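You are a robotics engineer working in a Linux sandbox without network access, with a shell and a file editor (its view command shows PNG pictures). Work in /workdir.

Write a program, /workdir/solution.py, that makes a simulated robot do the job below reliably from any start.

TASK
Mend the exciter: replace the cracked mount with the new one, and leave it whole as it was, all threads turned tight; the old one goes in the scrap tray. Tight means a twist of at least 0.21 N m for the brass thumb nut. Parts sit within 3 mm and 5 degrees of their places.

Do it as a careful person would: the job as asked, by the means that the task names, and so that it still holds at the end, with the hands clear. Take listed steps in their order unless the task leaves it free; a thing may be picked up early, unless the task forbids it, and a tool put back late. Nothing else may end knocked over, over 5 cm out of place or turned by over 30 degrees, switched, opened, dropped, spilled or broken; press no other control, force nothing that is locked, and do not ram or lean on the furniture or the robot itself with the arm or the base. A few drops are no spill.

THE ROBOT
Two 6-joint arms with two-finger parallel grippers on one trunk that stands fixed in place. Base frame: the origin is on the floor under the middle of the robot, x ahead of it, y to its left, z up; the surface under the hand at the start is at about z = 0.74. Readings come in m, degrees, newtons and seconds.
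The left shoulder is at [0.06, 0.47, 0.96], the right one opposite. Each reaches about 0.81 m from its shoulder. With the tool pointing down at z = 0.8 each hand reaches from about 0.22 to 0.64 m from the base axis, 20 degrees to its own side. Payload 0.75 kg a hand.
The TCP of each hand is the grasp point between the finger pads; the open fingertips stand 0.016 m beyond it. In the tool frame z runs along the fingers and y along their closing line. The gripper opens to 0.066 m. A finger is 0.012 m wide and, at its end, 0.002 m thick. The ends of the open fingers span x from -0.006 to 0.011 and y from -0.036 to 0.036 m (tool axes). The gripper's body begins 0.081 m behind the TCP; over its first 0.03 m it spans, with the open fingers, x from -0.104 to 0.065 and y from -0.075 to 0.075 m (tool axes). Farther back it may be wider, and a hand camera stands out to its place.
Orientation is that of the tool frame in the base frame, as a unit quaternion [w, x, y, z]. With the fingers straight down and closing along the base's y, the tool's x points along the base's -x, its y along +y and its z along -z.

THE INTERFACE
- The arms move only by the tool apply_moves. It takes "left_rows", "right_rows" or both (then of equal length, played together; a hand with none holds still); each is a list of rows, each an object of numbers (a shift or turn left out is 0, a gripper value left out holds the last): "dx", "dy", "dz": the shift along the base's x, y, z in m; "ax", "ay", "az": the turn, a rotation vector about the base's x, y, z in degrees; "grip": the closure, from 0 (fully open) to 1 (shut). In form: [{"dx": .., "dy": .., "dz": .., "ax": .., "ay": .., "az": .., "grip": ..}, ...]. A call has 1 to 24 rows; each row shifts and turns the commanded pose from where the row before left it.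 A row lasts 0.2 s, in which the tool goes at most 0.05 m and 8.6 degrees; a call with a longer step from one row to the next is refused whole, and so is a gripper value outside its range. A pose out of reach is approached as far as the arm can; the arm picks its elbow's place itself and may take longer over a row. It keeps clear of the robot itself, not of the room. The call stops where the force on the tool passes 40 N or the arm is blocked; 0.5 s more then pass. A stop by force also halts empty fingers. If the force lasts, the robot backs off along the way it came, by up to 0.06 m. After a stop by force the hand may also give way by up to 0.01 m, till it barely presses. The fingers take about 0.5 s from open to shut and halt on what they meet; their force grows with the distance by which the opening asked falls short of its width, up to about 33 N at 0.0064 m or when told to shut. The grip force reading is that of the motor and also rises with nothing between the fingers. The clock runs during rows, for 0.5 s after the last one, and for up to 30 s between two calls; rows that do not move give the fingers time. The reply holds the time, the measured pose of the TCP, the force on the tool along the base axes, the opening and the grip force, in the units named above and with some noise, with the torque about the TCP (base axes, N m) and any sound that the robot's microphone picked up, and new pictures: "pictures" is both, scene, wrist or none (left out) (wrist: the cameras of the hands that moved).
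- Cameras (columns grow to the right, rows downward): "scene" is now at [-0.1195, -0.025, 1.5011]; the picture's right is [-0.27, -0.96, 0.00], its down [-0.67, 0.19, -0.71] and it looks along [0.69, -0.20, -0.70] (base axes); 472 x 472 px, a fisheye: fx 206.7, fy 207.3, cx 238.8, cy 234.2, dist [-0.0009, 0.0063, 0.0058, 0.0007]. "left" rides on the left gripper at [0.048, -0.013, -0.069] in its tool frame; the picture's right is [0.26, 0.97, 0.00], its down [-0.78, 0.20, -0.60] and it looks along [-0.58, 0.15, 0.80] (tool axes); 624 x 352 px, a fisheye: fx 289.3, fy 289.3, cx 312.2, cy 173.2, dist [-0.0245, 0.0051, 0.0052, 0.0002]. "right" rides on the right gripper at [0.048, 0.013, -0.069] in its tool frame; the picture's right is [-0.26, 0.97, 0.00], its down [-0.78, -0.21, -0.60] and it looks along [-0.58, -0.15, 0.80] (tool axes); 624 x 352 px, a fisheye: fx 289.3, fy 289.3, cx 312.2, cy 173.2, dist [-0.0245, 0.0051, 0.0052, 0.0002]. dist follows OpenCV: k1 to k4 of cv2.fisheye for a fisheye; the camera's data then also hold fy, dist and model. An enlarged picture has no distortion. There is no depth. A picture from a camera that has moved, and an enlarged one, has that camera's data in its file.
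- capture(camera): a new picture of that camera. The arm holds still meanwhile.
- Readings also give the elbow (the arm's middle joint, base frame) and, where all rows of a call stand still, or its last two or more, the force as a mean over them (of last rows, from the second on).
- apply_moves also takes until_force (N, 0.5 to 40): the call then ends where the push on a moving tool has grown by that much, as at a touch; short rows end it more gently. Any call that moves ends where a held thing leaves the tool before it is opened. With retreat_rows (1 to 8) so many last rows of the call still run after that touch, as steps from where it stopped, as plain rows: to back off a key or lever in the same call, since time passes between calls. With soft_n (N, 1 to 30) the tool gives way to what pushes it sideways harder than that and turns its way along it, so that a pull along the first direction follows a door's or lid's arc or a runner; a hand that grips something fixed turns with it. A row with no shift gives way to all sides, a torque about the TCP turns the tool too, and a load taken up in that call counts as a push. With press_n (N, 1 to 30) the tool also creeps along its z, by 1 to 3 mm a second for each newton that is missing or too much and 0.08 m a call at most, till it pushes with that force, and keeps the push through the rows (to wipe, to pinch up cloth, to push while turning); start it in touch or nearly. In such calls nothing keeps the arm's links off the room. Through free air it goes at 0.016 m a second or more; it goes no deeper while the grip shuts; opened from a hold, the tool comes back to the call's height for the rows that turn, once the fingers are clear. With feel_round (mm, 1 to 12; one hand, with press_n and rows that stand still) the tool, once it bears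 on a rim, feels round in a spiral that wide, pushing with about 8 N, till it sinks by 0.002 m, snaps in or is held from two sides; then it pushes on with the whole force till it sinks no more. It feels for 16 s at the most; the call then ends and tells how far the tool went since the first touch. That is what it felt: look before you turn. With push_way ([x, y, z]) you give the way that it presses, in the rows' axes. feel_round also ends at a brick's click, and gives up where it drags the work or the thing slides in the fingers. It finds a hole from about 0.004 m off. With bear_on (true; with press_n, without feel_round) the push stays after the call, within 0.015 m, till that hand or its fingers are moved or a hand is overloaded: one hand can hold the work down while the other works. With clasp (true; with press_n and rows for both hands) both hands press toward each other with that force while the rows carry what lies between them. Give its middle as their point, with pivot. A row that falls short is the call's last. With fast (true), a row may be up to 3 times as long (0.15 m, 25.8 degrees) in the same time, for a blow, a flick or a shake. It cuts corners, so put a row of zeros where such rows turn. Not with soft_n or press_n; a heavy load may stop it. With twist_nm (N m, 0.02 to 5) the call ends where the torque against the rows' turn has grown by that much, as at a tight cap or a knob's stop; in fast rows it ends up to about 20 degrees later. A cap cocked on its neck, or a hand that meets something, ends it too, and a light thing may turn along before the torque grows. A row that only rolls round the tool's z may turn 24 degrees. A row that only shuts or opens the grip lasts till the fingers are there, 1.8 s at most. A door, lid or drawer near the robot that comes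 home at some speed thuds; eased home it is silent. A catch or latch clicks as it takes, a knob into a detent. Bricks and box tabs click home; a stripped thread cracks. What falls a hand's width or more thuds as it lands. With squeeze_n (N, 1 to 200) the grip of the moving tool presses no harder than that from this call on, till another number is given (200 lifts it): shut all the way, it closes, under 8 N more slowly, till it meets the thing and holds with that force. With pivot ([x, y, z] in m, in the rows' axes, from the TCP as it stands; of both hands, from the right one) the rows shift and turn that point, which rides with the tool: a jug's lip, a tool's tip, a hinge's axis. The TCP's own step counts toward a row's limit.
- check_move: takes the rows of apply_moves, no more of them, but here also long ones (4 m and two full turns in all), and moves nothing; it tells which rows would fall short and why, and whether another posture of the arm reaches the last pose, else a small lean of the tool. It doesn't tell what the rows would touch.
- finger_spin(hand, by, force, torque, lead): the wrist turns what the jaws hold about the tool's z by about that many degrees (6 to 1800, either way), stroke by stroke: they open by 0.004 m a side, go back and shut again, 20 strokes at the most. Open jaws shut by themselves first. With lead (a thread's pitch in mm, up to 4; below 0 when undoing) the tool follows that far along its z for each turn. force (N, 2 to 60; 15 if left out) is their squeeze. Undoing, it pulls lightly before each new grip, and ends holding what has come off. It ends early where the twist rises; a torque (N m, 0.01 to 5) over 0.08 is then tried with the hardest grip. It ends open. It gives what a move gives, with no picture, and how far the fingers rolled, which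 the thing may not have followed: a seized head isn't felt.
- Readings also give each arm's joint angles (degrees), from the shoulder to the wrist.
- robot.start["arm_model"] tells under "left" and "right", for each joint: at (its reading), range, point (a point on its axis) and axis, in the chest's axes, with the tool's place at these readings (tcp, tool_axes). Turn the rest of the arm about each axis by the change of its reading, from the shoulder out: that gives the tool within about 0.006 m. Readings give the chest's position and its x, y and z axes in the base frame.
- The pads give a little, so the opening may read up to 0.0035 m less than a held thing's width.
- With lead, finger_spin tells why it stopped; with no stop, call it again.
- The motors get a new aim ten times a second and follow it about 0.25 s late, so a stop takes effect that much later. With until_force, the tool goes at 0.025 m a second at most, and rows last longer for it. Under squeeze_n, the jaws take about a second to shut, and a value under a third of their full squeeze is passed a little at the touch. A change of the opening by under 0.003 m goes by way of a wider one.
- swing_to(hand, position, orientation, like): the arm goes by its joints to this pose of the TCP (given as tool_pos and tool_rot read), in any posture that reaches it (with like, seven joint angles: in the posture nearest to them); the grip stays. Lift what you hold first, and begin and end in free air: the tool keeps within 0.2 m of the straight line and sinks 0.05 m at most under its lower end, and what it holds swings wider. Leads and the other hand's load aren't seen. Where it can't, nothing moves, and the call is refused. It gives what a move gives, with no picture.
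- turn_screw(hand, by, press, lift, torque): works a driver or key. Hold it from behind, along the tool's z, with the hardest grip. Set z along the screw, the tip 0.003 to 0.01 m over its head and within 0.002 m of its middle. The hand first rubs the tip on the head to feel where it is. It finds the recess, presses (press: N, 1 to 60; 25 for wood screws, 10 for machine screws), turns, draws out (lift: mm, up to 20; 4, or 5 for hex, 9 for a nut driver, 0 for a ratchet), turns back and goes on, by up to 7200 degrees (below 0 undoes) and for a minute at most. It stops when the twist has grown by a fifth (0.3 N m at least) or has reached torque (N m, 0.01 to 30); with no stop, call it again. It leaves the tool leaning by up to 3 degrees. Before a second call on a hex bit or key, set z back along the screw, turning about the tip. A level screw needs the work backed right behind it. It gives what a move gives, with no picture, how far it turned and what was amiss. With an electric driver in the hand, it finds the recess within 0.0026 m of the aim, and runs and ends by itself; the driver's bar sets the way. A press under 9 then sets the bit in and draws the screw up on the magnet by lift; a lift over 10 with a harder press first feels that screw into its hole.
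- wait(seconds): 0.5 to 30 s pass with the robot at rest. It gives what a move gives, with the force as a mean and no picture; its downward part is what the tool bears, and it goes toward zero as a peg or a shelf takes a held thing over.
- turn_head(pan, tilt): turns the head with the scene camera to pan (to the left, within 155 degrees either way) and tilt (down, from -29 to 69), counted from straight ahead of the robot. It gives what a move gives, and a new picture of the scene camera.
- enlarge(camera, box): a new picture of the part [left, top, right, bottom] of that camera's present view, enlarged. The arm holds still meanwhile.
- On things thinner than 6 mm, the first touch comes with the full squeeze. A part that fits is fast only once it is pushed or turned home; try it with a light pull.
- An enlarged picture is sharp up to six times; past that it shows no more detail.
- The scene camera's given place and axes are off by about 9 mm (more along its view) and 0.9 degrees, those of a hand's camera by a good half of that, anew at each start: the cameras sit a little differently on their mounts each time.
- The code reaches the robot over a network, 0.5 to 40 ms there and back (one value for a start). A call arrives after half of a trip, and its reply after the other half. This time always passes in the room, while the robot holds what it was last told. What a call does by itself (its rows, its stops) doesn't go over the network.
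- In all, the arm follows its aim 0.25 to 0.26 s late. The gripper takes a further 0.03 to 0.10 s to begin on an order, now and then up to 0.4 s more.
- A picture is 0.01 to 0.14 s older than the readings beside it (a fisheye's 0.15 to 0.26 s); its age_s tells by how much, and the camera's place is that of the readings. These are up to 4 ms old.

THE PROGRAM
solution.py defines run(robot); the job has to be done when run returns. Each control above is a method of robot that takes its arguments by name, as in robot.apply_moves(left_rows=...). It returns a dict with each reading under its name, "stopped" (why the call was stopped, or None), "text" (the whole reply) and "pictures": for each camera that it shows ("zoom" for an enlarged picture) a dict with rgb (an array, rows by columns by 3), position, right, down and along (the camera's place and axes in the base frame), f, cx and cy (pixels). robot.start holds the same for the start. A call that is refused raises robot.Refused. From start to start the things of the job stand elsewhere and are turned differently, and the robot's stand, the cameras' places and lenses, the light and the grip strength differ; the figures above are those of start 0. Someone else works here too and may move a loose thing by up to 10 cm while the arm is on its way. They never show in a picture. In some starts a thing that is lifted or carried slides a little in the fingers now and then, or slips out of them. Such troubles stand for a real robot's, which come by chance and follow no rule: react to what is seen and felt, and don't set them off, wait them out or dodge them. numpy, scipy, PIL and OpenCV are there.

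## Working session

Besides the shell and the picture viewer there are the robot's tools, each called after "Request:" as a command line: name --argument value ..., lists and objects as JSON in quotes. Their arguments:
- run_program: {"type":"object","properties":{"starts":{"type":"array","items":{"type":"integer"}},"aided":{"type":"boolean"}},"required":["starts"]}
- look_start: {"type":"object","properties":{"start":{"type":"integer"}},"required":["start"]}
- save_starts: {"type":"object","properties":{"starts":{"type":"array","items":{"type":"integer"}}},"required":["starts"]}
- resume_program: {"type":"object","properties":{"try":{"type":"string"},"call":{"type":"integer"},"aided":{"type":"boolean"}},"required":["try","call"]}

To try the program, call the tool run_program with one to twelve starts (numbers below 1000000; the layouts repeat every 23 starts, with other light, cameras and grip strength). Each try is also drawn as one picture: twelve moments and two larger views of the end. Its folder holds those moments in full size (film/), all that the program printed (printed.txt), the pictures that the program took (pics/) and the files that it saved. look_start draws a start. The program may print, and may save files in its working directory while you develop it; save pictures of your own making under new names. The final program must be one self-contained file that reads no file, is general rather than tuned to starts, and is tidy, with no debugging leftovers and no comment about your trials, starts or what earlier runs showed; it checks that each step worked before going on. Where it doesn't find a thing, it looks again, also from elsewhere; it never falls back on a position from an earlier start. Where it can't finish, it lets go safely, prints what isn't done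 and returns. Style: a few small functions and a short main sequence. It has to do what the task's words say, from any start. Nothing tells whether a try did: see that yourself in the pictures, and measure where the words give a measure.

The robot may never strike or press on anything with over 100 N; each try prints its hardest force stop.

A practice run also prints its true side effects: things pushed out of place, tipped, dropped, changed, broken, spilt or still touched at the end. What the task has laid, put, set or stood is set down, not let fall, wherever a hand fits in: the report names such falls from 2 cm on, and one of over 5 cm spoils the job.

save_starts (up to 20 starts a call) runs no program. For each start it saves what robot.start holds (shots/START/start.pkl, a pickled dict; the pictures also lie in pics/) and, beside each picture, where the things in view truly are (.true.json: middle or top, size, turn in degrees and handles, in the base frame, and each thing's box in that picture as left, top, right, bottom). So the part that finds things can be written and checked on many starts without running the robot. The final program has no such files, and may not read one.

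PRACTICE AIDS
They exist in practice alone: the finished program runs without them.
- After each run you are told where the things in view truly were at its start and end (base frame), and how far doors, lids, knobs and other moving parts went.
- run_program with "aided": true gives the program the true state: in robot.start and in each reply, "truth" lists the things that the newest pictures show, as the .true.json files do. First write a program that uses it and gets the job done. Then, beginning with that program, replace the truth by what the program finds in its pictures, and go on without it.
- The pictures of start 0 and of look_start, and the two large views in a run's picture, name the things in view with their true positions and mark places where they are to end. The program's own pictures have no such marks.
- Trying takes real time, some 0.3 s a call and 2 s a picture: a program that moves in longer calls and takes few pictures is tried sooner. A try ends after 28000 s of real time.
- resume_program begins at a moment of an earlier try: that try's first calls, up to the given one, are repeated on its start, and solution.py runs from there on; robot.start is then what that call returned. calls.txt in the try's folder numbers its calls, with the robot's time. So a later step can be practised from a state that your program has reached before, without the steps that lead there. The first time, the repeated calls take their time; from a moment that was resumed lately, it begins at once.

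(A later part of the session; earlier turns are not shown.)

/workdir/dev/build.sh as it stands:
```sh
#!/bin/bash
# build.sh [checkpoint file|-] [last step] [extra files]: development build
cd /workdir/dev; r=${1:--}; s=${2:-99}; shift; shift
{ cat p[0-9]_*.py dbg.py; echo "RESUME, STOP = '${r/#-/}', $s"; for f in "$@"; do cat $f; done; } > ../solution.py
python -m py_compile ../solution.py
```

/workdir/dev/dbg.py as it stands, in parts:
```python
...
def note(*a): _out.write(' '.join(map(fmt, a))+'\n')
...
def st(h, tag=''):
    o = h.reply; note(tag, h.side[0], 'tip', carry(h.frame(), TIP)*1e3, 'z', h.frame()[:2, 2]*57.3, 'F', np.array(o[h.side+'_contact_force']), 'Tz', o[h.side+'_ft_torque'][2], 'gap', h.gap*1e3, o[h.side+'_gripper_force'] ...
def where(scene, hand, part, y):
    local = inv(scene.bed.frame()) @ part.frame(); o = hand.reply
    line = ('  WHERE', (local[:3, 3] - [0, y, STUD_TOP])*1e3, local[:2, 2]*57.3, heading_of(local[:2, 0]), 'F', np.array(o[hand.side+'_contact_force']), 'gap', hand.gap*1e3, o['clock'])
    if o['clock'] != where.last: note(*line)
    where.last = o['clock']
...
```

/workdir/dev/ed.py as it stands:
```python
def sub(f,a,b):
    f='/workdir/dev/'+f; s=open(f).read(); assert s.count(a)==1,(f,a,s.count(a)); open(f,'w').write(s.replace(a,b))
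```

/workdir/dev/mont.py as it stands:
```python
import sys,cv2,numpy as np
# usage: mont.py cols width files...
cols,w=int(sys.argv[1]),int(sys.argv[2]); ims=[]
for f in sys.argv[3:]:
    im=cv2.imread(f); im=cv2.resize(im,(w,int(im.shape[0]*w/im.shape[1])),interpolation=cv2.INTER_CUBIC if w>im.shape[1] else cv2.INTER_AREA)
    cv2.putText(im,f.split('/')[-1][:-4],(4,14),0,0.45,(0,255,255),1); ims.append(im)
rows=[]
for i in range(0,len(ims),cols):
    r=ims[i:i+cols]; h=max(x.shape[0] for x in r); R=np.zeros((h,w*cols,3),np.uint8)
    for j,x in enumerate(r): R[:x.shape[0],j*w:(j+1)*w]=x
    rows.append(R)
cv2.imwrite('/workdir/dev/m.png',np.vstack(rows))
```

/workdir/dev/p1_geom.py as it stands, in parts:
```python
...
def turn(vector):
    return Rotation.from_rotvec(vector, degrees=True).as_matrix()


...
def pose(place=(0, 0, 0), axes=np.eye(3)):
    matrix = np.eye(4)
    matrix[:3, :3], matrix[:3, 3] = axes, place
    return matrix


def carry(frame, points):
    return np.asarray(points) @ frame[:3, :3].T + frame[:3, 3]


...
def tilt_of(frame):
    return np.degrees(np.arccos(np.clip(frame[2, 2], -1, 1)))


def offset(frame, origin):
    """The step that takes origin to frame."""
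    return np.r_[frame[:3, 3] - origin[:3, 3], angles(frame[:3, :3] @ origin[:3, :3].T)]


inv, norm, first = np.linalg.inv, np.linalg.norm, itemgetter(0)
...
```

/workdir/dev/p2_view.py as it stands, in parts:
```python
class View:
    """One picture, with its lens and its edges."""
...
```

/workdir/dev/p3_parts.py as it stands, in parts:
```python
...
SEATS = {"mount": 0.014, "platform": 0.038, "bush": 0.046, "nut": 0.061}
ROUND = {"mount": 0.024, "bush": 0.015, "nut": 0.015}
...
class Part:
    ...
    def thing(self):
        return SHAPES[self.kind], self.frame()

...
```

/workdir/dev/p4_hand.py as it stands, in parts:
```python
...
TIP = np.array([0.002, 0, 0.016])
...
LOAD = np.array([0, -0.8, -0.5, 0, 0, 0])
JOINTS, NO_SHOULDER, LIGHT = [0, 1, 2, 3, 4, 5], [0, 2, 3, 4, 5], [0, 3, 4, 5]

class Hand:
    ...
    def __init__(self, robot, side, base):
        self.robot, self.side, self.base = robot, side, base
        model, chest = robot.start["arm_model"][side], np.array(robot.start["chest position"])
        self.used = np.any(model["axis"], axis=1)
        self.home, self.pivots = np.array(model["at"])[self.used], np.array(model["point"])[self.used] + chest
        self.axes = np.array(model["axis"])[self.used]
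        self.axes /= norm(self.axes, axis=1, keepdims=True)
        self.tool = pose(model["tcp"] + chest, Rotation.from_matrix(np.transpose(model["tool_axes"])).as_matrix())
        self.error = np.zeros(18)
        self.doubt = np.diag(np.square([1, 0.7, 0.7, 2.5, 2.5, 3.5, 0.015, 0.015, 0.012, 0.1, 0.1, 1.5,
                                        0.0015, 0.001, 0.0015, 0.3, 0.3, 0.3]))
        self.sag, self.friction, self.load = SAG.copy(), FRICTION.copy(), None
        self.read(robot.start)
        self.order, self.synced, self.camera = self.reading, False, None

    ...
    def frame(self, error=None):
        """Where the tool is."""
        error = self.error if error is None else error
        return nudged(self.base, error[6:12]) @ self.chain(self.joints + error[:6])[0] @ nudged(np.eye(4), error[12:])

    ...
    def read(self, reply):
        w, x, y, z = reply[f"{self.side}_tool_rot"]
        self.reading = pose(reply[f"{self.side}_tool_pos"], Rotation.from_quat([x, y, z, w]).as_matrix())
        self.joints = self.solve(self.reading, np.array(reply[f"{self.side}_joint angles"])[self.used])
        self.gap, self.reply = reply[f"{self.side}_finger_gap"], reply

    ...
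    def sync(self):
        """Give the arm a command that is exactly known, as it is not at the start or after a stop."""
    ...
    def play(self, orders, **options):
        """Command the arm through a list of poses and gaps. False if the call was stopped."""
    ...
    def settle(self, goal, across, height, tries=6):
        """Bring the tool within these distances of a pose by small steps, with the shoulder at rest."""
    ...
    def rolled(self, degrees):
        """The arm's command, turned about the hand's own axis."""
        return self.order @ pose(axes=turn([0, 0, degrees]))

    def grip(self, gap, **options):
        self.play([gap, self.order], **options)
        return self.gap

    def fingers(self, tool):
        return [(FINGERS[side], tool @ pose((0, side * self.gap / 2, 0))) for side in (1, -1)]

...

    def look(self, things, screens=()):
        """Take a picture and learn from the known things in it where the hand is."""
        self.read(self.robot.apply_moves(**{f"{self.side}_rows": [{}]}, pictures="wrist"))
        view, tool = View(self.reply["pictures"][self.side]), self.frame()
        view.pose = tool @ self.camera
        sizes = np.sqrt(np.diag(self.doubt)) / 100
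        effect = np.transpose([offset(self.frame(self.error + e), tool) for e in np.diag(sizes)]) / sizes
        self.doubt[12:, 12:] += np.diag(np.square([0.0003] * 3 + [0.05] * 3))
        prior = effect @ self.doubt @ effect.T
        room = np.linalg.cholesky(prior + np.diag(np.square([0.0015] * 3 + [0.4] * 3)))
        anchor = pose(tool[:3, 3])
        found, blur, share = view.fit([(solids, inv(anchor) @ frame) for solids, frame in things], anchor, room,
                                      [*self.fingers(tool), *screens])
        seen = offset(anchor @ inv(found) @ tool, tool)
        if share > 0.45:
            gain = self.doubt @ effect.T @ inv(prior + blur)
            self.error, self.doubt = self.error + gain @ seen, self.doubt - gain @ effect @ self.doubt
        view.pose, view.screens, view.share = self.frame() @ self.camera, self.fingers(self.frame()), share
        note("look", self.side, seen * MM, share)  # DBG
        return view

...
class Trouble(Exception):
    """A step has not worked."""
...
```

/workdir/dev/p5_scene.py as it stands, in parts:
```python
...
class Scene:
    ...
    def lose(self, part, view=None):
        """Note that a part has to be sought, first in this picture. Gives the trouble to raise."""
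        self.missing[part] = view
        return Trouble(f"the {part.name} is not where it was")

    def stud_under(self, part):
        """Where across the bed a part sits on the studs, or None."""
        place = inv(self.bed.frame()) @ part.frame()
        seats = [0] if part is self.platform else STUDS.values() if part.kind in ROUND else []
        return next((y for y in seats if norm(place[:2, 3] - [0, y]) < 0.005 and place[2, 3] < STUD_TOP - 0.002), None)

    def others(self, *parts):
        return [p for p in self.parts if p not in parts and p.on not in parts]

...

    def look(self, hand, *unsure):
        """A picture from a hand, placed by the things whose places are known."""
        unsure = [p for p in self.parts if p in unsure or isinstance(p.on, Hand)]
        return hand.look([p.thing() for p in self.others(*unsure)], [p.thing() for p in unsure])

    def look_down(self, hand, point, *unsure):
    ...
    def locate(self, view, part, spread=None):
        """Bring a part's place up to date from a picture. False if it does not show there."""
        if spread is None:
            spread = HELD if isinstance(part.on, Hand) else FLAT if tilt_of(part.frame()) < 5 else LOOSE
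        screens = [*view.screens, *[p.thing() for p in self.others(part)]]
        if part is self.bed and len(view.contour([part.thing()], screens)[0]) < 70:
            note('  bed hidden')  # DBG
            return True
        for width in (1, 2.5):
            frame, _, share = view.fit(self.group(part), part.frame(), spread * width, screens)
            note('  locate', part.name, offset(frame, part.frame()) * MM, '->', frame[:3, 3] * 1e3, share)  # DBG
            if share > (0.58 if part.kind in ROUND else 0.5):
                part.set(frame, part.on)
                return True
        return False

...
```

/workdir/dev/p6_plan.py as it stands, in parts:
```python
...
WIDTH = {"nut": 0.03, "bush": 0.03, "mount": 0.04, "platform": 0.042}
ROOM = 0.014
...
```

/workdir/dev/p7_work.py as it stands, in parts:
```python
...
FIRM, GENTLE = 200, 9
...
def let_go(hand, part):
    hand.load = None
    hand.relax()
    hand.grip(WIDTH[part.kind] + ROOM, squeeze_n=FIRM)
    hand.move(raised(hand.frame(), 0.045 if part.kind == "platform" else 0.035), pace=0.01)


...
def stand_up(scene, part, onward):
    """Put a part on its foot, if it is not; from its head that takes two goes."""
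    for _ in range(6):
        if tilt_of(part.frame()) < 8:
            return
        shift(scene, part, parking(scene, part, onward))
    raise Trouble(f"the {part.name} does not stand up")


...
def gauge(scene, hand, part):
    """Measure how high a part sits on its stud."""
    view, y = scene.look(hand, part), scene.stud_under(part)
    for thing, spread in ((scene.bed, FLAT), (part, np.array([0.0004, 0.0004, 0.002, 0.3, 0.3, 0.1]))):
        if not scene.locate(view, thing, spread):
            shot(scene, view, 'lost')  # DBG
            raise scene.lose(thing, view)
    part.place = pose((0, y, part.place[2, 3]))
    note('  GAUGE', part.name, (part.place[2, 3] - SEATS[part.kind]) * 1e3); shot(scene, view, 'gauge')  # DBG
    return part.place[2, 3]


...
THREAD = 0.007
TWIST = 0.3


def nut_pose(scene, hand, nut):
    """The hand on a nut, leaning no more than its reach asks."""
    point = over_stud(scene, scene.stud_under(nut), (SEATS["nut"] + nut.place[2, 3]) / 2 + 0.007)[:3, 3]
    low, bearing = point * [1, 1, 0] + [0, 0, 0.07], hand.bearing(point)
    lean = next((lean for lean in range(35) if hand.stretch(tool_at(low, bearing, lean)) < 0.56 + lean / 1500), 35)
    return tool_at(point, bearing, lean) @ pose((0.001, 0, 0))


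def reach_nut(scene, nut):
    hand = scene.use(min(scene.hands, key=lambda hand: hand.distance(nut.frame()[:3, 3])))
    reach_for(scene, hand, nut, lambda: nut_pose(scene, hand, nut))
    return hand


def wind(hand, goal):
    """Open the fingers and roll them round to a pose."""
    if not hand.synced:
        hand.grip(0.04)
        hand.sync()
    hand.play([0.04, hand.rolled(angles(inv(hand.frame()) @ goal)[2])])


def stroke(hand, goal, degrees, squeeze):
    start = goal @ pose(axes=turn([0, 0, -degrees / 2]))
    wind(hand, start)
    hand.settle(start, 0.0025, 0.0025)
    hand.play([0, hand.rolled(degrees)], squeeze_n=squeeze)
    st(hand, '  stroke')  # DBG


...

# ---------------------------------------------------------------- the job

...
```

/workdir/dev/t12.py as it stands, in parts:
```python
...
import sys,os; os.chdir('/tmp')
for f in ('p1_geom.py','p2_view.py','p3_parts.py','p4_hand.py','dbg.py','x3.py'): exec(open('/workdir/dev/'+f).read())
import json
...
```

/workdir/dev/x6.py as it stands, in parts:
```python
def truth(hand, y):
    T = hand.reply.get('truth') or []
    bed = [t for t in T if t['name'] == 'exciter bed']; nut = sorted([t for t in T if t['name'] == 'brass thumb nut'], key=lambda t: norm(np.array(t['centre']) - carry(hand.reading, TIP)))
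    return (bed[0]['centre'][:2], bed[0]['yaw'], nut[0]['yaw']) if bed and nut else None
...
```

```bash
cd /workdir/runs/030_start11; awk '/STEP 18/,0' notes.txt | grep -v 'stroke\|^   mv\|settle' | cut -c1-200; ls *gauge*; python ../../dev/mont.py 2 624 $(ls *gauge*.jpg | tail -7 | head -6)
```

```text
STEP 18 tighten the right nut
look right [0.2 0.4 0.0 0.2 -0.1 0.1] 0.71
  locate bed [0.1 -0.1 0.1 -0.0 -0.0 -0.2] -> [7.7 0.2 -0.4] 0.65
  shot 85
look right [-0.4 -0.5 -0.3 -0.0 -0.0 -0.1] 0.73
  locate bed [-0.0 0.0 -0.1 -0.0 -0.0 0.1] -> [7.7 0.2 -0.5] 0.67
  shot 86
at r tip [3.0 -78.9 71.3] z [6.7 6.0] F [-10.3 -9.0 -0.1] Tz -0.01 gap 44.20 0.10 q6 0.8 t 1413.7 
look right [-2.2 0.2 -1.5 0.1 -0.7 0.1] 0.70
  locate bed [0.3 -0.0 -0.2 0.0 -0.0 -0.4] -> [8.0 0.2 -0.7] 0.53
  locate right nut [0.2 0.2 -0.6 -0.0 0.1 -0.0] -> [3.4 -77.6 66.8] 0.81
  GAUGE right nut 6.54
  shot 87
look right [-0.5 0.1 -0.6 0.0 -0.4 0.1] 0.62
  locate bed [-0.1 0.3 0.0 -0.0 -0.0 1.3] -> [7.9 0.5 -0.7] 0.53
  locate right nut [-0.5 0.4 -2.9 -0.0 -0.1 0.0] -> [4.3 -77.1 63.9] 0.92
  GAUGE right nut 3.63
  shot 88
look right [-2.5 -0.4 -1.2 -0.1 -0.7 -0.2] 0.67
  locate bed [0.3 0.1 -0.1 0.0 0.0 0.7] -> [8.2 0.6 -0.7] 0.56
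  locate right nut [-0.4 0.3 -1.9 -0.0 -0.1 -0.0] -> [5.6 -77.1 61.9] 0.89
  GAUGE right nut 1.72
  shot 89
look right [-1.6 -0.1 -0.5 -0.0 -0.7 -0.1] 0.69
  locate bed [0.1 0.0 -0.1 0.0 0.0 0.5] -> [8.3 0.6 -0.8] 0.56
  locate right nut [-0.6 0.5 -1.7 -0.0 -0.2 -0.0] -> [6.3 -77.0 60.1] 0.93
  GAUGE right nut 0.07
  shot 90
look right [0.5 0.1 -0.1 0.0 -0.1 0.1] 0.74
  locate bed [0.1 0.0 -0.0 -0.0 0.0 -0.2] -> [8.5 0.6 -0.9] 0.59
  locate right nut [-0.6 0.3 -1.2 0.0 -0.1 -0.0] -> [6.2 -77.1 58.9] 0.87
  GAUGE right nut -1.16
  shot 91
look right [-0.2 0.1 -0.2 0.0 -0.0 -0.1] 0.75
  locate bed [0.0 -0.0 -0.1 0.0 0.0 0.0] -> [8.5 0.6 -0.9] 0.64
  locate right nut [-0.6 0.4 -0.1 -0.0 -0.1 0.0] -> [6.3 -77.0 58.8] 0.89
  GAUGE right nut -1.24
  shot 92
tight0 r tip [6.3 -77.0 66.8] z [8.8 8.5] F [-12.0 -10.8 -0.5] Tz 0.13 gap 28.00 32.70 q6 -15.5 t 1589.5 
STOPPED stopped in row 3 (right hand): the torque grew by the amount asked; the commanded pose is now the measured one
tight1 r tip [6.3 -77.2 66.7] z [8.8 8.3] F [-5.7 -6.6 0.4] Tz -0.01 gap 28.00 32.50 q6 -14.4 t 1590.7 ['stopped in row 3 (right hand): the torque grew by the amount asked; the commanded pose is now t
look right [-1.5 1.5 0.4 -0.3 -0.4 0.0] 0.71
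  locate bed [-0.1 0.1 -0.1 0.0 -0.0 -0.4] -> [8.4 0.7 -1.0] 0.61
  locate right nut [-0.0 0.1 -0.4 -0.0 0.0 0.0] -> [6.2 -77.2 58.3] 0.94
  GAUGE right nut -1.60
  shot 93
CHECKPOINT 18 calls 511 t 1595.40
s008_gauge.jpg
s016_gauge.jpg
s024_gauge.jpg
s056_gauge.jpg
s059_gauge.jpg
s060_gauge.jpg
s061_gauge.jpg
s062_gauge.jpg
s063_gauge.jpg
s064_gauge.jpg
s065_gauge.jpg
s076_gauge.jpg
s084_gauge.jpg
s087_gauge.jpg
s088_gauge.jpg
s089_gauge.jpg
s090_gauge.jpg
s091_gauge.jpg
s092_gauge.jpg
s093_gauge.jpg
```

View /workdir/dev/m.png

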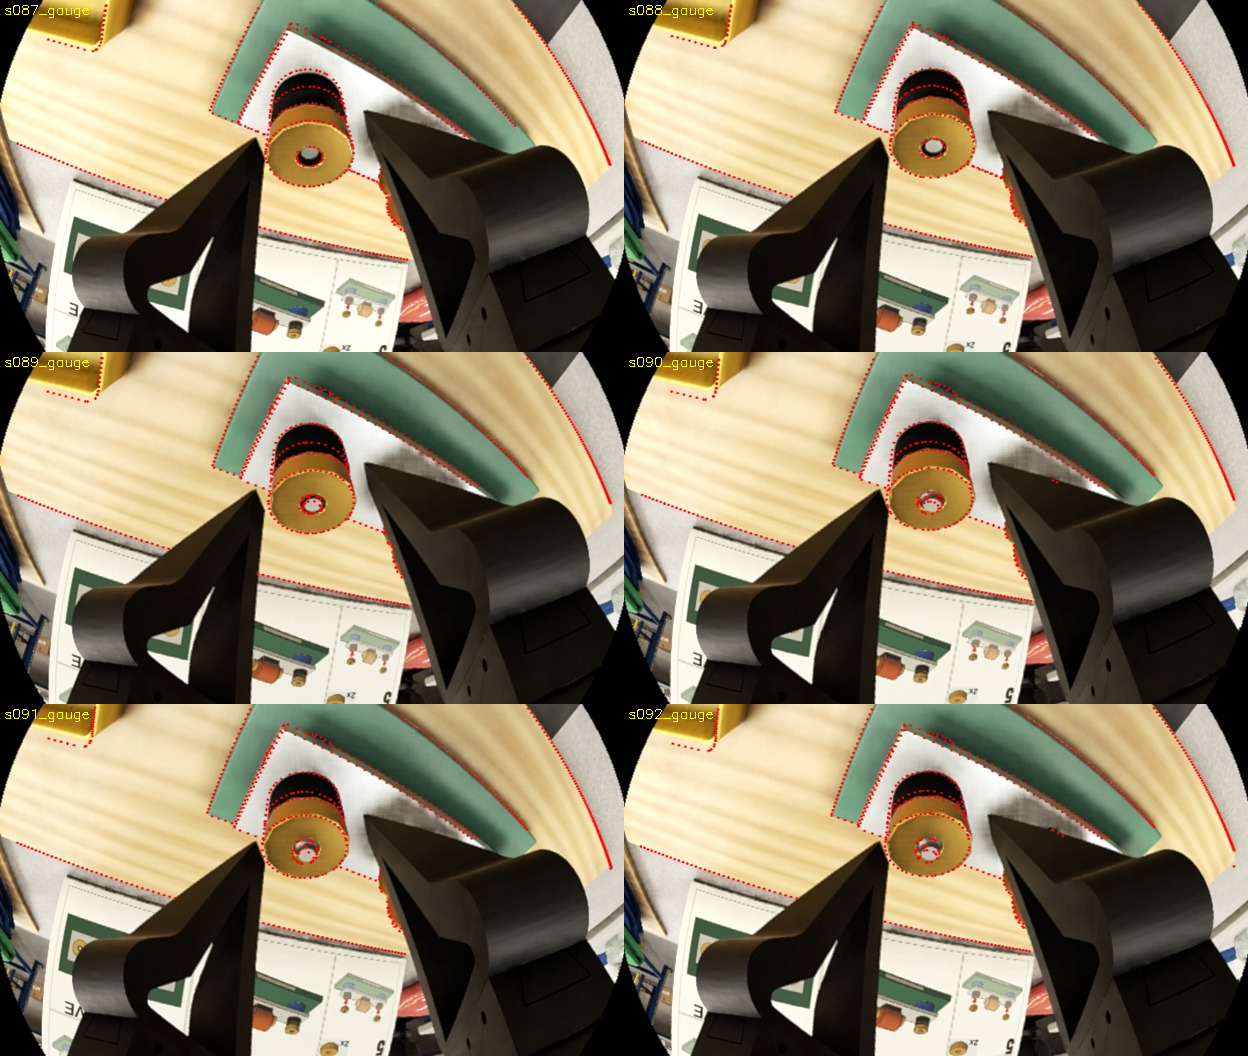

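```bash
cd /workdir/runs/030_start11; awk '/STEP 14/,/STEP 15/' notes.txt | grep -v 'stroke\|^   mv\|settle\|seek' | cut -c1-170 | sed -n 18,75p; ls s02[5-9]* s03* s04[0-5]*; python ../../dev/mont.py 3 520 $(ls s0*_lost.jpg) s03[2-9]*_[npf]*.jpg | head
```

```text
  shot 28
TROUBLE put_on the left nut is not where it was
  shot 29
SPOT left nut 25.09 [-10.0 220.0] 0.00
PLAN left nut [-10.0 220.0 0.0] 19.76 left -38.00 30.43 -74.78
look left [-0.3 -1.5 2.4 -0.3 0.3 0.1] 0.76
  locate left nut [-0.8 -0.2 -3.0 -0.4 -0.2 0.1] -> [-14.2 223.7 12.0] 0.74
  shot 30
look left [0.2 -0.2 0.4 -0.1 0.1 0.0] 0.79
  locate left nut [0.3 -0.3 0.6 0.4 1.9 0.1] -> [-13.9 223.5 12.6] 0.72
  shot 31
at l tip [-12.7 223.0 6.3] z [-27.2 -18.2] F [9.8 0.3 13.1] Tz -0.10 gap 45.30 3.10 q6 37.4 t 932.9 
shut l tip [-11.6 223.3 6.5] z [-26.9 -18.1] F [-12.8 6.2 8.3] Tz -0.13 gap 28.80 33.00 q6 36.6 t 934.2 
lifted l tip [-12.8 223.7 99.3] z [-27.3 -17.9] F [-0.7 0.8 -6.1] Tz 0.13 gap 28.80 33.00 q6 41.7 t 938.1 
look left [0.4 0.5 -0.2 0.0 0.1 -0.0] 0.96
  locate left nut [1.4 -0.3 1.7 0.4 0.3 -0.0] -> [-13.3 224.0 107.2] 0.60
  shot 32
look left [0.0 0.8 0.1 0.0 0.3 0.0] 0.68
  locate left nut [-0.5 1.8 0.1 -0.1 -0.1 -0.0] -> [-10.7 229.3 37.8] 0.56
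  locate left nut [-0.7 2.2 -0.0 -2.2 -1.3 -0.2] -> [-10.9 229.7 37.6] 0.56
  shot 33
TROUBLE put_on the left nut is not where it was
SPOT left nut 18.34 [-10.0 230.0] 0.00
look left [0.1 0.6 0.2 -0.1 0.2 -0.0] 0.62
  locate left nut [-0.5 1.7 0.1 -0.3 -0.1 0.0] -> [-10.0 239.6 38.2] 0.53
  locate left nut [-0.5 2.3 0.1 -2.4 0.4 -0.7] -> [-10.0 240.2 38.1] 0.55
  shot 34
TROUBLE put_on the left nut is not where it was
SPOT left nut 15.71 [-10.0 240.0] 0.00
look left [-0.2 -0.1 0.2 -0.1 -0.0 0.1] 0.66
  locate left nut [-0.4 1.8 0.2 -0.4 -0.3 0.0] -> [-8.5 250.1 38.1] 0.57
  locate left nut [-0.3 2.4 0.2 -1.9 0.3 -0.6] -> [-8.5 250.6 38.1] 0.58
  shot 35
down l tip [-7.7 236.9 17.9] z [2.3 -40.0] F [-7.6 3.8 10.4] Tz 0.06 gap 28.80 33.50 q6 -129.1 t 973.5 
  part [1.5 7.0 18.7] 100.79
look left [-0.4 0.6 -0.3 -0.1 -0.1 0.2] 0.69
  shot 36
  shot 37
  shot 38
  shot 39
  shot 40
  shot 41
look left [0.4 -0.0 0.1 0.0 0.1 -0.2] 0.72
  shot 42
SPOT left nut 16.75 [-10.0 250.0] 0.00
PLAN left nut [-10.0 250.0 0.0] 11.42 left -24.33 -89.72 -71.57
look left [0.3 -0.3 -0.9 -0.1 0.3 -0.1] 0.86
  locate left nut [0.8 -0.9 -0.5 -0.5 -0.1 0.4] -> [-14.0 248.2 14.5] 0.89
  shot 43
look left [0.0 0.1 0.2 0.0 0.3 0.0] 0.91
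  locate left nut [0.1 0.2 -0.5 0.3 0.0 0.1] -> [-13.9 248.4 14.0] 0.80
  shot 44
at l tip [-14.3 238.6 10.7] z [-0.5 23.9] F [-2.1 1.4 -0.5] Tz 0.06 gap 44.00 0.00 q6 -48.1 t 1018.1 
shut l tip [-14.1 238.4 10.8] z [-0.3 23.9] F [-3.1 1.8 0.7] Tz 0.05 gap 27.10 32.90 q6 -48.3 t 1019.5 
lifted l tip [-14.5 238.0 104.9] z [-0.8 24.0] F [3.2 -2.3 -5.1] Tz -0.02 gap 27.10 32.90 q6 -52.6 t 1023.4 
look left [0.5 0.1 0.2 0.0 0.1 -0.2] 0.87
  locate left nut [0.3 -0.3 0.8 0.8 -0.0 0.0] -> [-13.8 247.6 109.0] 0.65
  shot 45
s025_nut.jpg
s026_nut.jpg
s027_found.jpg
s028_lost.jpg
s029_found.jpg
s030_nut.jpg
s031_nut.jpg
s032_nut.jpg
s033_lost.jpg
s034_lost.jpg
s035_nut.jpg
s036_put.jpg
s037_sought.jpg
s038_sought.jpg
s039_sought.jpg
s040_sought.jpg
s041_sought.jpg
s042_found.jpg
s043_nut.jpg
s044_nut.jpg
s045_nut.jpg
```

View /workdir/dev/m.png

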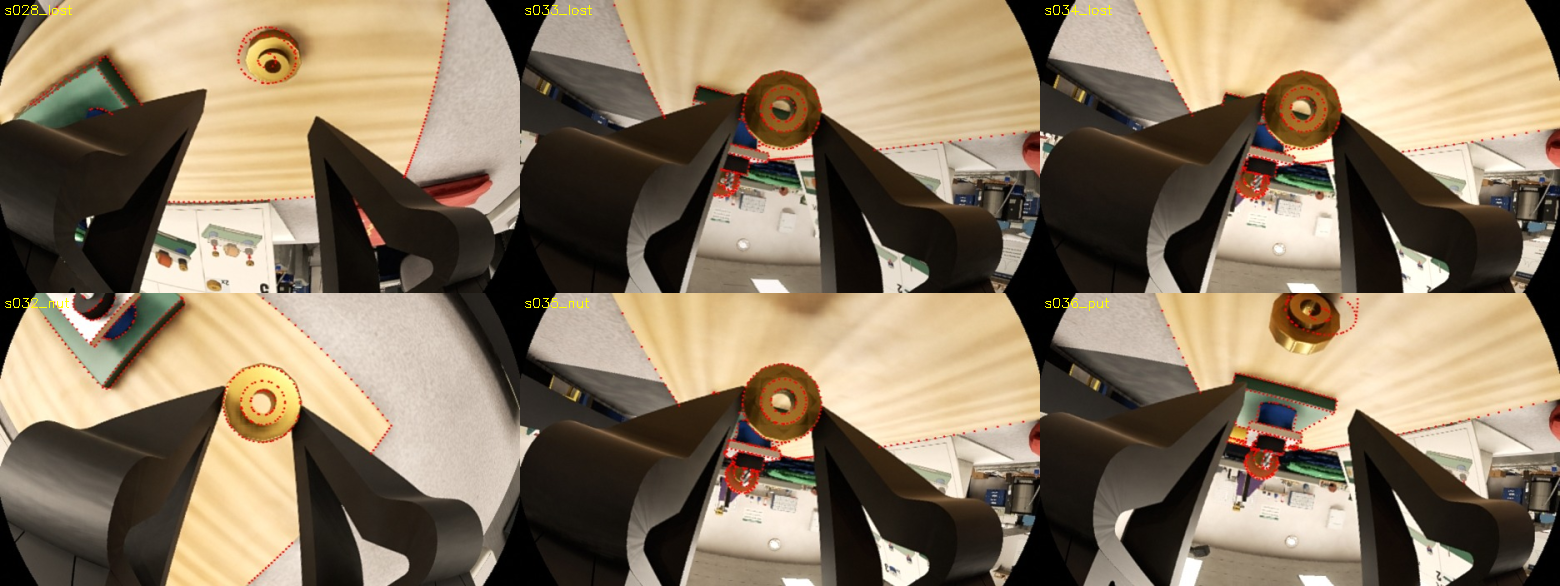

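```bash
cd /workdir/dev; cat ed.py; python - <<'E'
from ed import sub
sub('p4_hand.py','''    def look(self, things, screens=()):
        """Take a picture and learn from the known things in it where the hand is."""
        self.read(self.robot.apply_moves(**{f"{self.side}_rows": [{}]}, pictures="wrist"))
        view, tool = View(self.reply["pictures"][self.side]), self.frame()
        view.pose = tool @ self.camera
        sizes = np.sqrt(np.diag(self.doubt)) / 100
        effect = np.transpose([offset(self.frame(self.error + e), tool) for e in np.diag(sizes)]) / sizes
        self.doubt[12:, 12:] += np.diag(np.square([0.0003] * 3 + [0.05] * 3))
''','''    def picture(self):
        self.read(self.robot.apply_moves(**{f"{self.side}_rows": [{}]}, pictures="wrist"))
        view = View(self.reply["pictures"][self.side])
        view.pose, view.screens = self.frame() @ self.camera, self.fingers(self.frame())
        return view

    def register(self, view, things, screens):
        """Learn from the known things in a new picture where the hand is."""
        tool, sizes = self.frame(), np.sqrt(np.diag(self.doubt)) / 100
        effect = np.transpose([offset(self.frame(self.error + e), tool) for e in np.diag(sizes)]) / sizes
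        self.doubt += np.diag(np.square(DRIFT))
''')
sub('p4_hand.py','''                                      [*self.fingers(tool), *screens])''','''                                      [*view.screens, *screens])''')
sub('p4_hand.py','''        self.doubt = np.diag(np.square([1, 0.7, 0.7, 2.5, 2.5, 3.5, 0.015, 0.015, 0.012, 0.1, 0.1, 1.5,
                                        0.0015, 0.001, 0.0015, 0.3, 0.3, 0.3]))
''','')
sub('p4_hand.py','''        self.error = np.zeros(18)
''','''        self.error, self.doubt = np.zeros(18), np.diag(np.square(DOUBT))
''')
sub('p4_hand.py','''JOINTS, NO_SHOULDER''','''# An arm's errors: those of its six joints, of its base's pose and of its tool's pose.
DOUBT = [1, 0.7, 0.7, 2.5, 2.5, 3.5] + [0.015, 0.015, 0.012, 0.1, 0.1, 1.5] + [0.0008] * 3 + [0.3] * 3
DRIFT = [0] * 6 + [0.0004] * 3 + [0] * 6 + [0.05] * 3
JOINTS, NO_SHOULDER''')
sub('p5_scene.py','''    def look(self, hand, *unsure):
        """A picture from a hand, placed by the things whose places are known."""
        unsure = [p for p in self.parts if p in unsure or isinstance(p.on, Hand)]
        return hand.look([p.thing() for p in self.others(*unsure)], [p.thing() for p in unsure])
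''','''    def look(self, hand, *unsure, pushed=False):
        """A picture from a hand, placed by the things whose places are known. The bed may have been pushed."""
        view, unsure = hand.picture(), [p for p in self.parts if p in unsure or isinstance(p.on, Hand)]
        if pushed:
            self.locate(view, self.bed)
        return hand.register(view, [p.thing() for p in self.others(*unsure)], [p.thing() for p in unsure])
''')
sub('p5_scene.py','''            if share > (0.58 if part.kind in ROUND else 0.5):''','''            if share > (0.45 if isinstance(part.on, Hand) else 0.58 if part.kind in ROUND else 0.5):''')
sub('p7_work.py','''    view, y = scene.look(hand, part), scene.stud_under(part)
''','''    view, y = scene.look(hand, part, pushed=True), scene.stud_under(part)
''')
sub('p7_work.py','''            raise scene.lose(thing, view)
    part.place = pose((0, y, part.place[2, 3]))
''','''            raise scene.lose(thing, view)
    if part.place[2, 3] < SEATS[part.kind] - 0.004:
        raise scene.lose(part, view)
    part.place = pose((0, y, part.place[2, 3]))
''')
s=open('p7_work.py').read()
a=s.index('def stroke('); b=s.index('# ---------------------------------------------------------------- the job')
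s=s[:a]+'''def stroke(hand, goal, degrees, squeeze, pace=22, **stop):
    """Grip a nut and turn it, by pace degrees in a row. False if the turn was cut short."""
    start = goal @ pose(axes=turn([0, 0, -degrees / 2]))
    wind(hand, start)
    hand.settle(start, 0.002, 0.0025)
    turns = np.linspace(0, degrees, int(abs(degrees) / pace) + 2)[1:]
    done = hand.play([0, *map(hand.rolled, turns)], squeeze_n=squeeze, **stop)
    st(hand, '  stroke'); truth(hand)  # DBG
    return done


def spin(scene, hand, nut, way, **options):
    """Run a nut a turn and a half along its thread with a light grip, down or up. False if it has got nowhere."""
    last, goal = nut.place[2, 3], nut_pose(scene, hand, nut)
    span = 100 if tilt_of(goal) > 164 else 72
    free = all(stroke(hand, goal, way * span, 11, **options) for _ in range(round(500 / span)))
    wind(hand, goal)
    return (last - gauge(scene, hand, nut)) * way > 0.0005 and free


def unscrew(scene, nut):
    hand = reach_nut(scene, nut)
    stroke(hand, nut_pose(scene, hand, nut), -40, FIRM, pace=8)
    for _ in range(14):
        near_end = nut.place[2, 3] > SEATS["nut"] + THREAD - 0.001
        if not spin(scene, hand, nut, -1) and near_end:
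            return
    raise Trouble(f"the {nut.name} does not come undone")


def tighten(scene, nut):
    """Run a nut down, slowly at the end, and turn it on with the hardest grip until the twist is reached.

    A leaning hand feels more twist than the nut gets, so a last few degrees follow.
    """
    hand = reach_nut(scene, nut)
    for _ in range(20):
        careful = dict(pace=8, twist_nm=SEATING) if nut.place[2, 3] < SEATS["nut"] + 0.003 else {}
        if spin(scene, hand, nut, 1, **careful) or nut.place[2, 3] > SEATS["nut"] + 0.0015:
            continue
        stroke(hand, nut_pose(scene, hand, nut), 24, FIRM, pace=1.5, twist_nm=TIGHT)
        if "torque" in (hand.reply["stopped"] or ""):
            hand.play([hand.rolled(degrees) for degrees in range(2, 9, 2)])
            st(hand, 'tight'); truth(hand)  # DBG
            hand.grip(WIDTH["nut"] + ROOM)
            hand.sync()
            let_go(hand, nut)
            return gauge(scene, hand, nut)
    raise Trouble(f"the {nut.name} does not get tight")


'''+s[b:]
s=s.replace('TWIST = 0.3\n','SEATING, TIGHT = 0.12, 0.33\n').replace('for _ in range(6):\n        try:','for _ in range(10):\n        try:')
open('p7_work.py','w').write(s)
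sub('dbg.py','def where(','''def truth(hand):
    T = hand.reply.get('truth') or []
    bed = [t for t in T if t['name'] == 'exciter bed']; nut = sorted([t for t in T if t['name'] == 'brass thumb nut'], key=lambda t: norm(np.array(t['centre']) - carry(hand.reading, TIP)))
    if bed and nut: note('     TRUE bed', np.array(bed[0]['centre'][:2]) * 1e3, bed[0]['yaw'], 'nut', nut[0]['centre'][2] * 1e3, (nut[0]['yaw'] - bed[0]['yaw']) % 360)
def where(''')
E
grep -n "hand.look\|\.look(" p*.py; ./build.sh
```

```text
def sub(f,a,b):
    f='/workdir/dev/'+f; s=open(f).read(); assert s.count(a)==1,(f,a,s.count(a)); open(f,'w').write(s.replace(a,b))
p5_scene.py:119:        return self.look(hand, *unsure)
p5_scene.py:150:        view = self.look(hand, *[part for part in parts if part is not self.bed])
p7_work.py:92:    view = scene.look(hand, part)
p7_work.py:207:    view, y = scene.look(hand, part, pushed=True), scene.stud_under(part)
```

Request:
run_program --starts '[0,12,13,3]' --aided true

```text
start 0: the program ran to its end; ended at 1956 s after 1040 calls; force stops 0; side effects: none; picture: runs/034_start0/film.png
truly, at the start (base frame, m): exciter bed middle [0.495, -0.085, 0.791], turned -90.0 degrees; motor platform middle [0.495, -0.085, 0.817], turned -90.0 degrees; mount middle [0.381, 0.117, 0.759], turned -5.0 degrees; top bush middle [0.495, -0.007, 0.805], turned -90.0 degrees; mount middle [0.495, -0.163, 0.778], turned -90.0 degrees; top bush middle [0.495, -0.163, 0.805], turned -90.0 degrees; brass thumb nut middle [0.495, -0.007, 0.82], turned -90.0 degrees; brass thumb nut middle [0.495, -0.163, 0.82], turned -90.0 degrees; cracked mount middle [0.495, -0.007, 0.778], turned -90.0 degrees; scrap tray top [0.47, -0.33, 0.756],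 turned -90.0 degrees; scrap tray middle [0.47, -0.33, 0.767], turned -90.0 degrees; exciter repair board middle [0.53, -0.085, 0.746], turned -90.0 degrees
truly, at the end (base frame, m): exciter bed middle [0.5, -0.085, 0.791], turned -89.0 degrees; motor platform middle [0.501, -0.084, 0.817], turned -89.0 degrees; mount middle [0.498, -0.007, 0.778], turned -11.0 degrees; top bush middle [0.498, -0.006, 0.805], turned -114.0 degrees; top bush middle [0.502, -0.162, 0.805], turned -80.0 degrees; brass thumb nut middle [0.498, -0.007, 0.82], turned -97.0 degrees; cracked mount middle [0.475, -0.328, 0.768], turned -147.0 degrees; scrap tray top [0.473, -0.329, 0.756], turned -90.0 degrees; scrap tray middle [0.473, -0.329, 0.767], turned -90.0 degrees
TROUBLE put_on the left hand was stopped in row 14 (left hand): the held thing left the tool; the command
TROUBLE put_on the left hand was stopped in row 10 (left hand): the held thing left the tool; the command
all done

start 12: the program ran to its end; ended at 1656 s after 869 calls; force stops 0; side effects: none; picture: runs/034_start12/film.png
truly, at the start (base frame, m): exciter bed middle [0.553, 0.139, 0.791], turned -91.0 degrees; motor platform middle [0.553, 0.139, 0.817], turned -91.0 degrees; mount middle [0.48, 0.4, 0.764], turned 108.0 degrees; top bush middle [0.554, 0.217, 0.805], turned -91.0 degrees; mount middle [0.552, 0.061, 0.778], turned -91.0 degrees; top bush middle [0.552, 0.061, 0.805], turned -91.0 degrees; brass thumb nut middle [0.554, 0.217, 0.82], turned -91.0 degrees; brass thumb nut middle [0.552, 0.061, 0.82], turned -91.0 degrees; cracked mount middle [0.554, 0.217, 0.778], turned -91.0 degrees; scrap tray top [0.523, -0.106, 0.756], turned -91.0 degrees; scrap tray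 middle [0.523, -0.106, 0.767], turned -91.0 degrees; exciter repair board middle [0.588, 0.138, 0.746], turned -91.0 degrees
truly, at the end (base frame, m): exciter bed middle [0.555, 0.138, 0.791], turned -92.0 degrees; motor platform middle [0.555, 0.138, 0.817], turned -91.0 degrees; mount middle [0.557, 0.216, 0.778], turned 89.0 degrees; top bush middle [0.557, 0.216, 0.805], turned -95.0 degrees; top bush middle [0.553, 0.06, 0.805], turned -65.0 degrees; brass thumb nut middle [0.557, 0.216, 0.82], turned 170.0 degrees; brass thumb nut middle [0.552, 0.06, 0.82], turned -173.0 degrees; cracked mount middle [0.524, -0.104, 0.768], turned -169.0 degrees; scrap tray top [0.526, -0.105, 0.756], turned -91.0 degrees
TROUBLE put_on the left hand was stopped in row 14 (left hand): the held thing left the tool; the command
all done

start 13: the program ran to its end; ended at 1378 s after 695 calls; force stops 0; side effects: none; picture: runs/034_start13/film.png
truly, at the start (base frame, m): exciter bed middle [0.495, 0.015, 0.791], turned -90.0 degrees; motor platform middle [0.495, 0.015, 0.817], turned -90.0 degrees; mount middle [0.379, 0.13, 0.758], turned -179.0 degrees; top bush middle [0.495, 0.093, 0.805], turned -90.0 degrees; mount middle [0.495, -0.063, 0.778], turned -90.0 degrees; top bush middle [0.495, -0.063, 0.805], turned -90.0 degrees; brass thumb nut middle [0.495, 0.093, 0.82], turned -90.0 degrees; brass thumb nut middle [0.495, -0.063, 0.82], turned -90.0 degrees; cracked mount middle [0.495, 0.093, 0.778], turned -90.0 degrees; scrap tray top [0.47, -0.23, 0.756], turned -90.0 degrees; scrap tray middle [0.47, -0.23, 0.767], turned -90.0 degrees; exciter repair board middle [0.53, 0.015, 0.746], turned -90.0 degrees
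truly, at the end (base frame, m): exciter bed middle [0.497, 0.015, 0.791], turned -90.0 degrees; motor platform middle [0.498, 0.014, 0.817], turned -90.0 degrees; mount middle [0.498, 0.093, 0.778], turned 129.0 degrees; top bush middle [0.498, 0.092, 0.805], turned -91.0 degrees; mount middle [0.496, -0.063, 0.778], turned -90.0 degrees; top bush middle [0.586, -0.272, 0.759], turned -112.0 degrees; brass thumb nut middle [0.497, 0.093, 0.823], turned -113.0 degrees; brass thumb nut middle [0.576, -0.203, 0.759], turned 142.0 degrees; cracked mount middle [0.474, -0.229, 0.768], turned -83.0 degrees; scrap tray top [0.473, -0.23, 0.756], turned -90.0 degrees; exciter repair board middle [0.53, 0.015, 0.746], turned -90.0 degrees; exciter leaflet middle [0.803, -0.003, 0.873], turned -91.0 degrees; scrap tray middle [0.473, -0.23, 0.767], turned -90.0 degrees; red t-shirt middle [0.786, 0.385, 0.751]
TROUBLE tighten the bed is not where it was
TROUBLE tighten the bed is not where it was
TROUBLE tighten the bed is not where it was
TROUBLE tighten the bed is not where it was
TROUBLE tighten the bed is not where it was
TROUBLE tighten the bed is not where it was
TROUBLE tighten the bed is not where it was
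TROUBLE tighten the bed is not where it was
TROUBLE tighten the bed is not where it was
TROUBLE tighten the bed is not where it was
FAILED tighten the left nut , in run
    note('STEP', k, words); attempt(scene, *step); dump(scene, k, None)
                            ~~~~~~~^^^^^^^^^^^^^^
  File "solution.py", line 1270, in attempt
    raise Trouble(trouble)
<run_path>.Trouble: the bed is not where it was

start 3: the program ran to its end; ended at 1477 s after 769 calls; force stops 0; side effects: none; picture: runs/034_start3/film.png
truly, at the start (base frame, m): exciter bed middle [0.495, 0.015, 0.791], turned -90.0 degrees; motor platform middle [0.495, 0.015, 0.817], turned -90.0 degrees; mount middle [0.398, 0.285, 0.764], turned -51.0 degrees; top bush middle [0.495, 0.093, 0.805], turned -90.0 degrees; mount middle [0.495, -0.063, 0.778], turned -90.0 degrees; brass thumb nut middle [0.495, 0.093, 0.82], turned -90.0 degrees; cracked mount middle [0.495, 0.093, 0.778], turned -90.0 degrees; scrap tray top [0.47, -0.23, 0.756], turned -90.0 degrees; exciter repair board middle [0.53, 0.015, 0.746], turned -90.0 degrees
truly, at the end (base frame, m): exciter bed middle [0.501, 0.015, 0.791], turned -90.0 degrees; motor platform middle [0.501, 0.014, 0.817], turned -90.0 degrees; top bush middle [0.501, 0.092, 0.805], turned -90.0 degrees; mount middle [0.501, -0.063, 0.778], turned -90.0 degrees; brass thumb nut middle [0.5, 0.093, 0.82], turned -177.0 degrees; cracked mount middle [0.472, -0.23, 0.768], turned -66.0 degrees; scrap tray top [0.472, -0.229, 0.756], turned -90.0 degrees; scrap tray middle [0.472, -0.229, 0.767], turned -90.0 degrees
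TROUBLE put_on the platform does not come up
all done
```

```bash
cd /workdir/runs; for d in 034_start0 034_start12 034_start3; do echo == $d; grep -B3 -A3 '^tight' $d/notes.txt | grep -v '^   mv\|^look\|settle' | cut -c1-150; done; cd 034_start13; awk '/STEP 15/,0' notes.txt | grep -v 'stroke\|^   mv\|settle\|TRUE' | cut -c1-170 | head -50
```

```text
== 034_start0
STOPPED stopped in row 15 (right hand): the torque grew by the amount asked; the commanded pose is now the measured one
  stroke r tip [2.5 75.8 69.4] z [16.9 17.0] F [-1.4 -2.1 0.1] Tz -0.19 gap 28.80 32.70 q6 4.1 t 1476.4 ['stopped in row 15 (right hand): the torque g
     TRUE bed [496.0 -85.0] -90.00 nut 820.00 352.00
tight r tip [2.8 76.2 69.5] z [17.0 17.1] F [4.4 5.0 1.9] Tz 0.30 gap 29.20 32.60 q6 9.1 t 1477.8 
     TRUE bed [496.0 -85.0] -90.00 nut 820.00 352.00
  locate bed [-0.1 -0.2 -0.1 0.0 0.0 0.3] -> [3.6 -1.5 2.5] 0.71
--
STOPPED stopped in row 5 (right hand): the torque grew by the amount asked; the commanded pose is now the measured one
  stroke r tip [10.0 -82.2 70.3] z [3.3 2.6] F [3.2 3.0 1.8] Tz -0.26 gap 29.00 32.90 q6 -11.4 t 1941.2 ['stopped in row 5 (right hand): the torque gr
     TRUE bed [500.0 -85.0] -89.00 nut 820.00 355.00
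tight r tip [9.9 -82.3 70.4] z [3.4 2.3] F [-1.3 -2.3 0.0] Tz 0.32 gap 29.00 33.30 q6 -5.3 t 1942.5 
     TRUE bed [500.0 -85.0] -89.00 nut 820.00 355.00
  locate bed [-0.1 0.2 -0.0 0.0 -0.0 0.0] -> [7.5 -4.4 0.6] 0.60
== 034_start12
STOPPED stopped in row 13 (left hand): the torque grew by the amount asked; the commanded pose is now the measured one
  stroke l tip [2.3 77.7 69.0] z [-0.3 -0.2] F [10.8 -5.7 3.8] Tz 0.03 gap 26.80 33.50 q6 2.4 t 1192.7 ['stopped in row 13 (left hand): the torque gre
     TRUE bed [555.0 138.0] -91.00 nut 820.00 266.00
tight l tip [2.1 77.8 69.1] z [-0.6 -0.5] F [6.0 -4.1 1.3] Tz 0.58 gap 26.80 33.20 q6 -3.2 t 1194.2 
     TRUE bed [555.0 138.0] -91.00 nut 820.00 261.00
  locate bed [0.2 -0.3 0.1 0.0 0.0 -0.0] -> [2.4 -0.9 -0.1] 0.69
--
STOPPED stopped in row 6 (left hand): the torque grew by the amount asked; the commanded pose is now the measured one
  stroke l tip [0.2 -79.3 70.1] z [16.7 -13.1] F [-1.1 -0.3 -0.2] Tz -0.12 gap 28.70 33.00 q6 14.2 t 1641.0 ['stopped in row 6 (left hand): the torque
     TRUE bed [555.0 138.0] -92.00 nut 820.00 279.00
tight l tip [0.3 -79.3 70.1] z [16.5 -13.5] F [-7.5 4.0 -0.1] Tz 0.26 gap 29.00 32.70 q6 7.4 t 1642.3 
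     TRUE bed [555.0 138.0] -92.00 nut 820.00 279.00
  locate bed [-0.5 -0.2 0.1 0.0 0.0 0.1] -> [0.9 -1.3 0.1] 0.68
== 034_start3
STOPPED stopped in row 5 (left hand): the torque grew by the amount asked; the commanded pose is now the measured one
  stroke l tip [4.6 77.6 68.7] z [5.9 -4.7] F [-11.9 8.8 0.1] Tz -0.17 gap 28.60 32.60 q6 11.7 t 1153.2 ['stopped in row 5 (left hand): the torque gre
     TRUE bed [498.0 14.0] -91.00 nut 820.00 276.00
tight l tip [4.5 77.6 68.6] z [5.7 -5.0] F [-1.7 0.6 0.5] Tz 0.48 gap 28.90 32.60 q6 6.0 t 1154.6 
     TRUE bed [498.0 14.0] -91.00 nut 820.00 273.00
  locate bed [-0.0 0.4 -0.0 -0.0 0.0 0.1] -> [2.7 -0.8 -0.1] 0.66
--
STOPPED stopped in row 6 (right hand): the torque grew by the amount asked; the commanded pose is now the measured one
  stroke r tip [5.6 -77.0 69.9] z [9.1 8.6] F [-4.7 -5.4 0.3] Tz -0.09 gap 28.30 33.10 q6 -9.5 t 1461.5 ['stopped in row 6 (right hand): the torque gr
     TRUE bed [501.0 15.0] -90.00 nut 820.00 223.00
tight r tip [5.9 -77.2 69.9] z [9.4 8.2] F [1.0 -0.3 0.8] Tz 0.40 gap 29.10 32.70 q6 -3.2 t 1462.8 
     TRUE bed [501.0 15.0] -90.00 nut 820.00 223.00
  locate bed [0.0 0.0 0.0 -0.0 -0.0 0.2] -> [4.5 0.5 0.3] 0.79
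STEP 15 tighten the left nut
look left [0.1 -0.1 0.7 -0.1 0.0 0.0] 0.70
  locate bed [0.1 0.0 0.1 0.0 -0.0 0.1] -> [3.6 -1.3 0.7] 0.63
  shot 94
look left [-0.2 0.0 -0.4 -0.0 -0.1 -0.0] 0.69
  locate bed [-0.0 0.0 0.1 -0.0 0.0 0.0] -> [3.6 -1.3 0.8] 0.60
  shot 95
at l tip [3.1 77.9 70.8] z [2.9 -2.4] F [1.2 -1.2 -1.1] Tz -0.02 gap 44.50 0.10 q6 -1.7 t 1010.7 
  locate bed [-0.0 -0.0 -0.4 -0.0 -0.0 0.4] -> [3.6 -1.3 0.4] 0.42
  locate bed [-0.1 -0.1 -1.3 -0.0 0.0 0.1] -> [3.5 -1.4 -0.5] 0.49
look left [-0.4 0.7 0.9 0.0 0.1 0.2] 0.70
  locate bed [-0.4 0.6 -0.4 -0.0 -0.0 0.2] -> [3.2 -0.7 0.4] 0.46
  locate bed [-0.4 0.6 -0.9 -0.0 0.0 0.1] -> [3.2 -0.7 -0.1] 0.49
  shot 96
TROUBLE tighten the bed is not where it was
  seek bed 0.13 0.32 [29.2 3.6 -0.2] 0.01
  seek bed 0.14 0.46 [3.3 -0.6 -0.2] 0.01
  seek bed 0.15 0.37 [-4.9 -0.1 -0.2] 0.01
  seek bed 0.19 0.47 [3.3 -0.6 -0.2] 0.01
  seek bed 0.19 0.46 [3.3 -0.6 -0.2] 0.01
  shot 97
  seek bed 0.18 0.76 [2.7 -0.7 0.0] 0.01
  seek bed 0.20 0.76 [2.7 -0.7 0.0] 0.01
  seek bed 0.28 0.76 [2.7 -0.7 0.0] 0.01
  seek bed 0.31 0.75 [2.7 -0.7 0.0] 0.01
  seek bed 0.45 0.76 [2.7 -0.7 0.0] 0.01
  shot 98
look left [-1.2 0.0 -0.2 0.1 -0.3 0.2] 0.66
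  locate bed [0.0 -0.1 -0.0 -0.0 0.0 -0.1] -> [2.8 -0.8 0.0] 0.53
  shot 99
look left [-0.2 -0.3 0.9 0.2 0.2 0.2] 0.66
  locate bed [0.0 -0.1 -0.2 -0.0 0.0 -0.1] -> [2.8 -0.9 -0.2] 0.54
  shot 100
at l tip [3.0 77.7 71.0] z [3.8 -3.2] F [6.7 -5.6 -0.3] Tz 0.02 gap 43.80 0.00 q6 -2.2 t 1074.2 
  locate bed [0.5 -0.5 0.1 -0.0 0.0 -0.1] -> [3.3 -1.4 -0.2] 0.48
  locate bed [1.0 -0.6 -1.1 -0.1 -0.0 0.2] -> [3.8 -1.5 -1.3] 0.50
look left [-0.6 0.4 -0.9 0.1 -0.2 0.0] 0.73
  locate bed [-0.1 0.0 -0.1 -0.0 0.0 0.2] -> [2.7 -0.9 -0.4] 0.41
  locate bed [0.2 -0.1 -1.6 -0.1 0.0 -0.0] -> [3.0 -1.0 -1.8] 0.48
  shot 101
TROUBLE tighten the bed is not where it was
  seek bed 0.13 0.40 [2.5 -0.0 -0.1] 0.01
  seek bed 0.13 0.25 [-11.9 1.3 -0.3] 0.01
  seek bed 0.17 0.25 [26.1 3.7 -0.4] 0.01
  seek bed 0.17 0.40 [2.5 -0.0 -0.1] 0.01
  seek bed 0.22 0.36 [2.6 -0.4 -0.0] 0.01
  shot 102
  seek bed 0.19 0.79 [2.5 -0.9 0.0] 0.01
  seek bed 0.22 0.79 [2.5 -0.9 0.0] 0.01
  seek bed 0.29 0.79 [2.5 -0.9 0.0] 0.01
```

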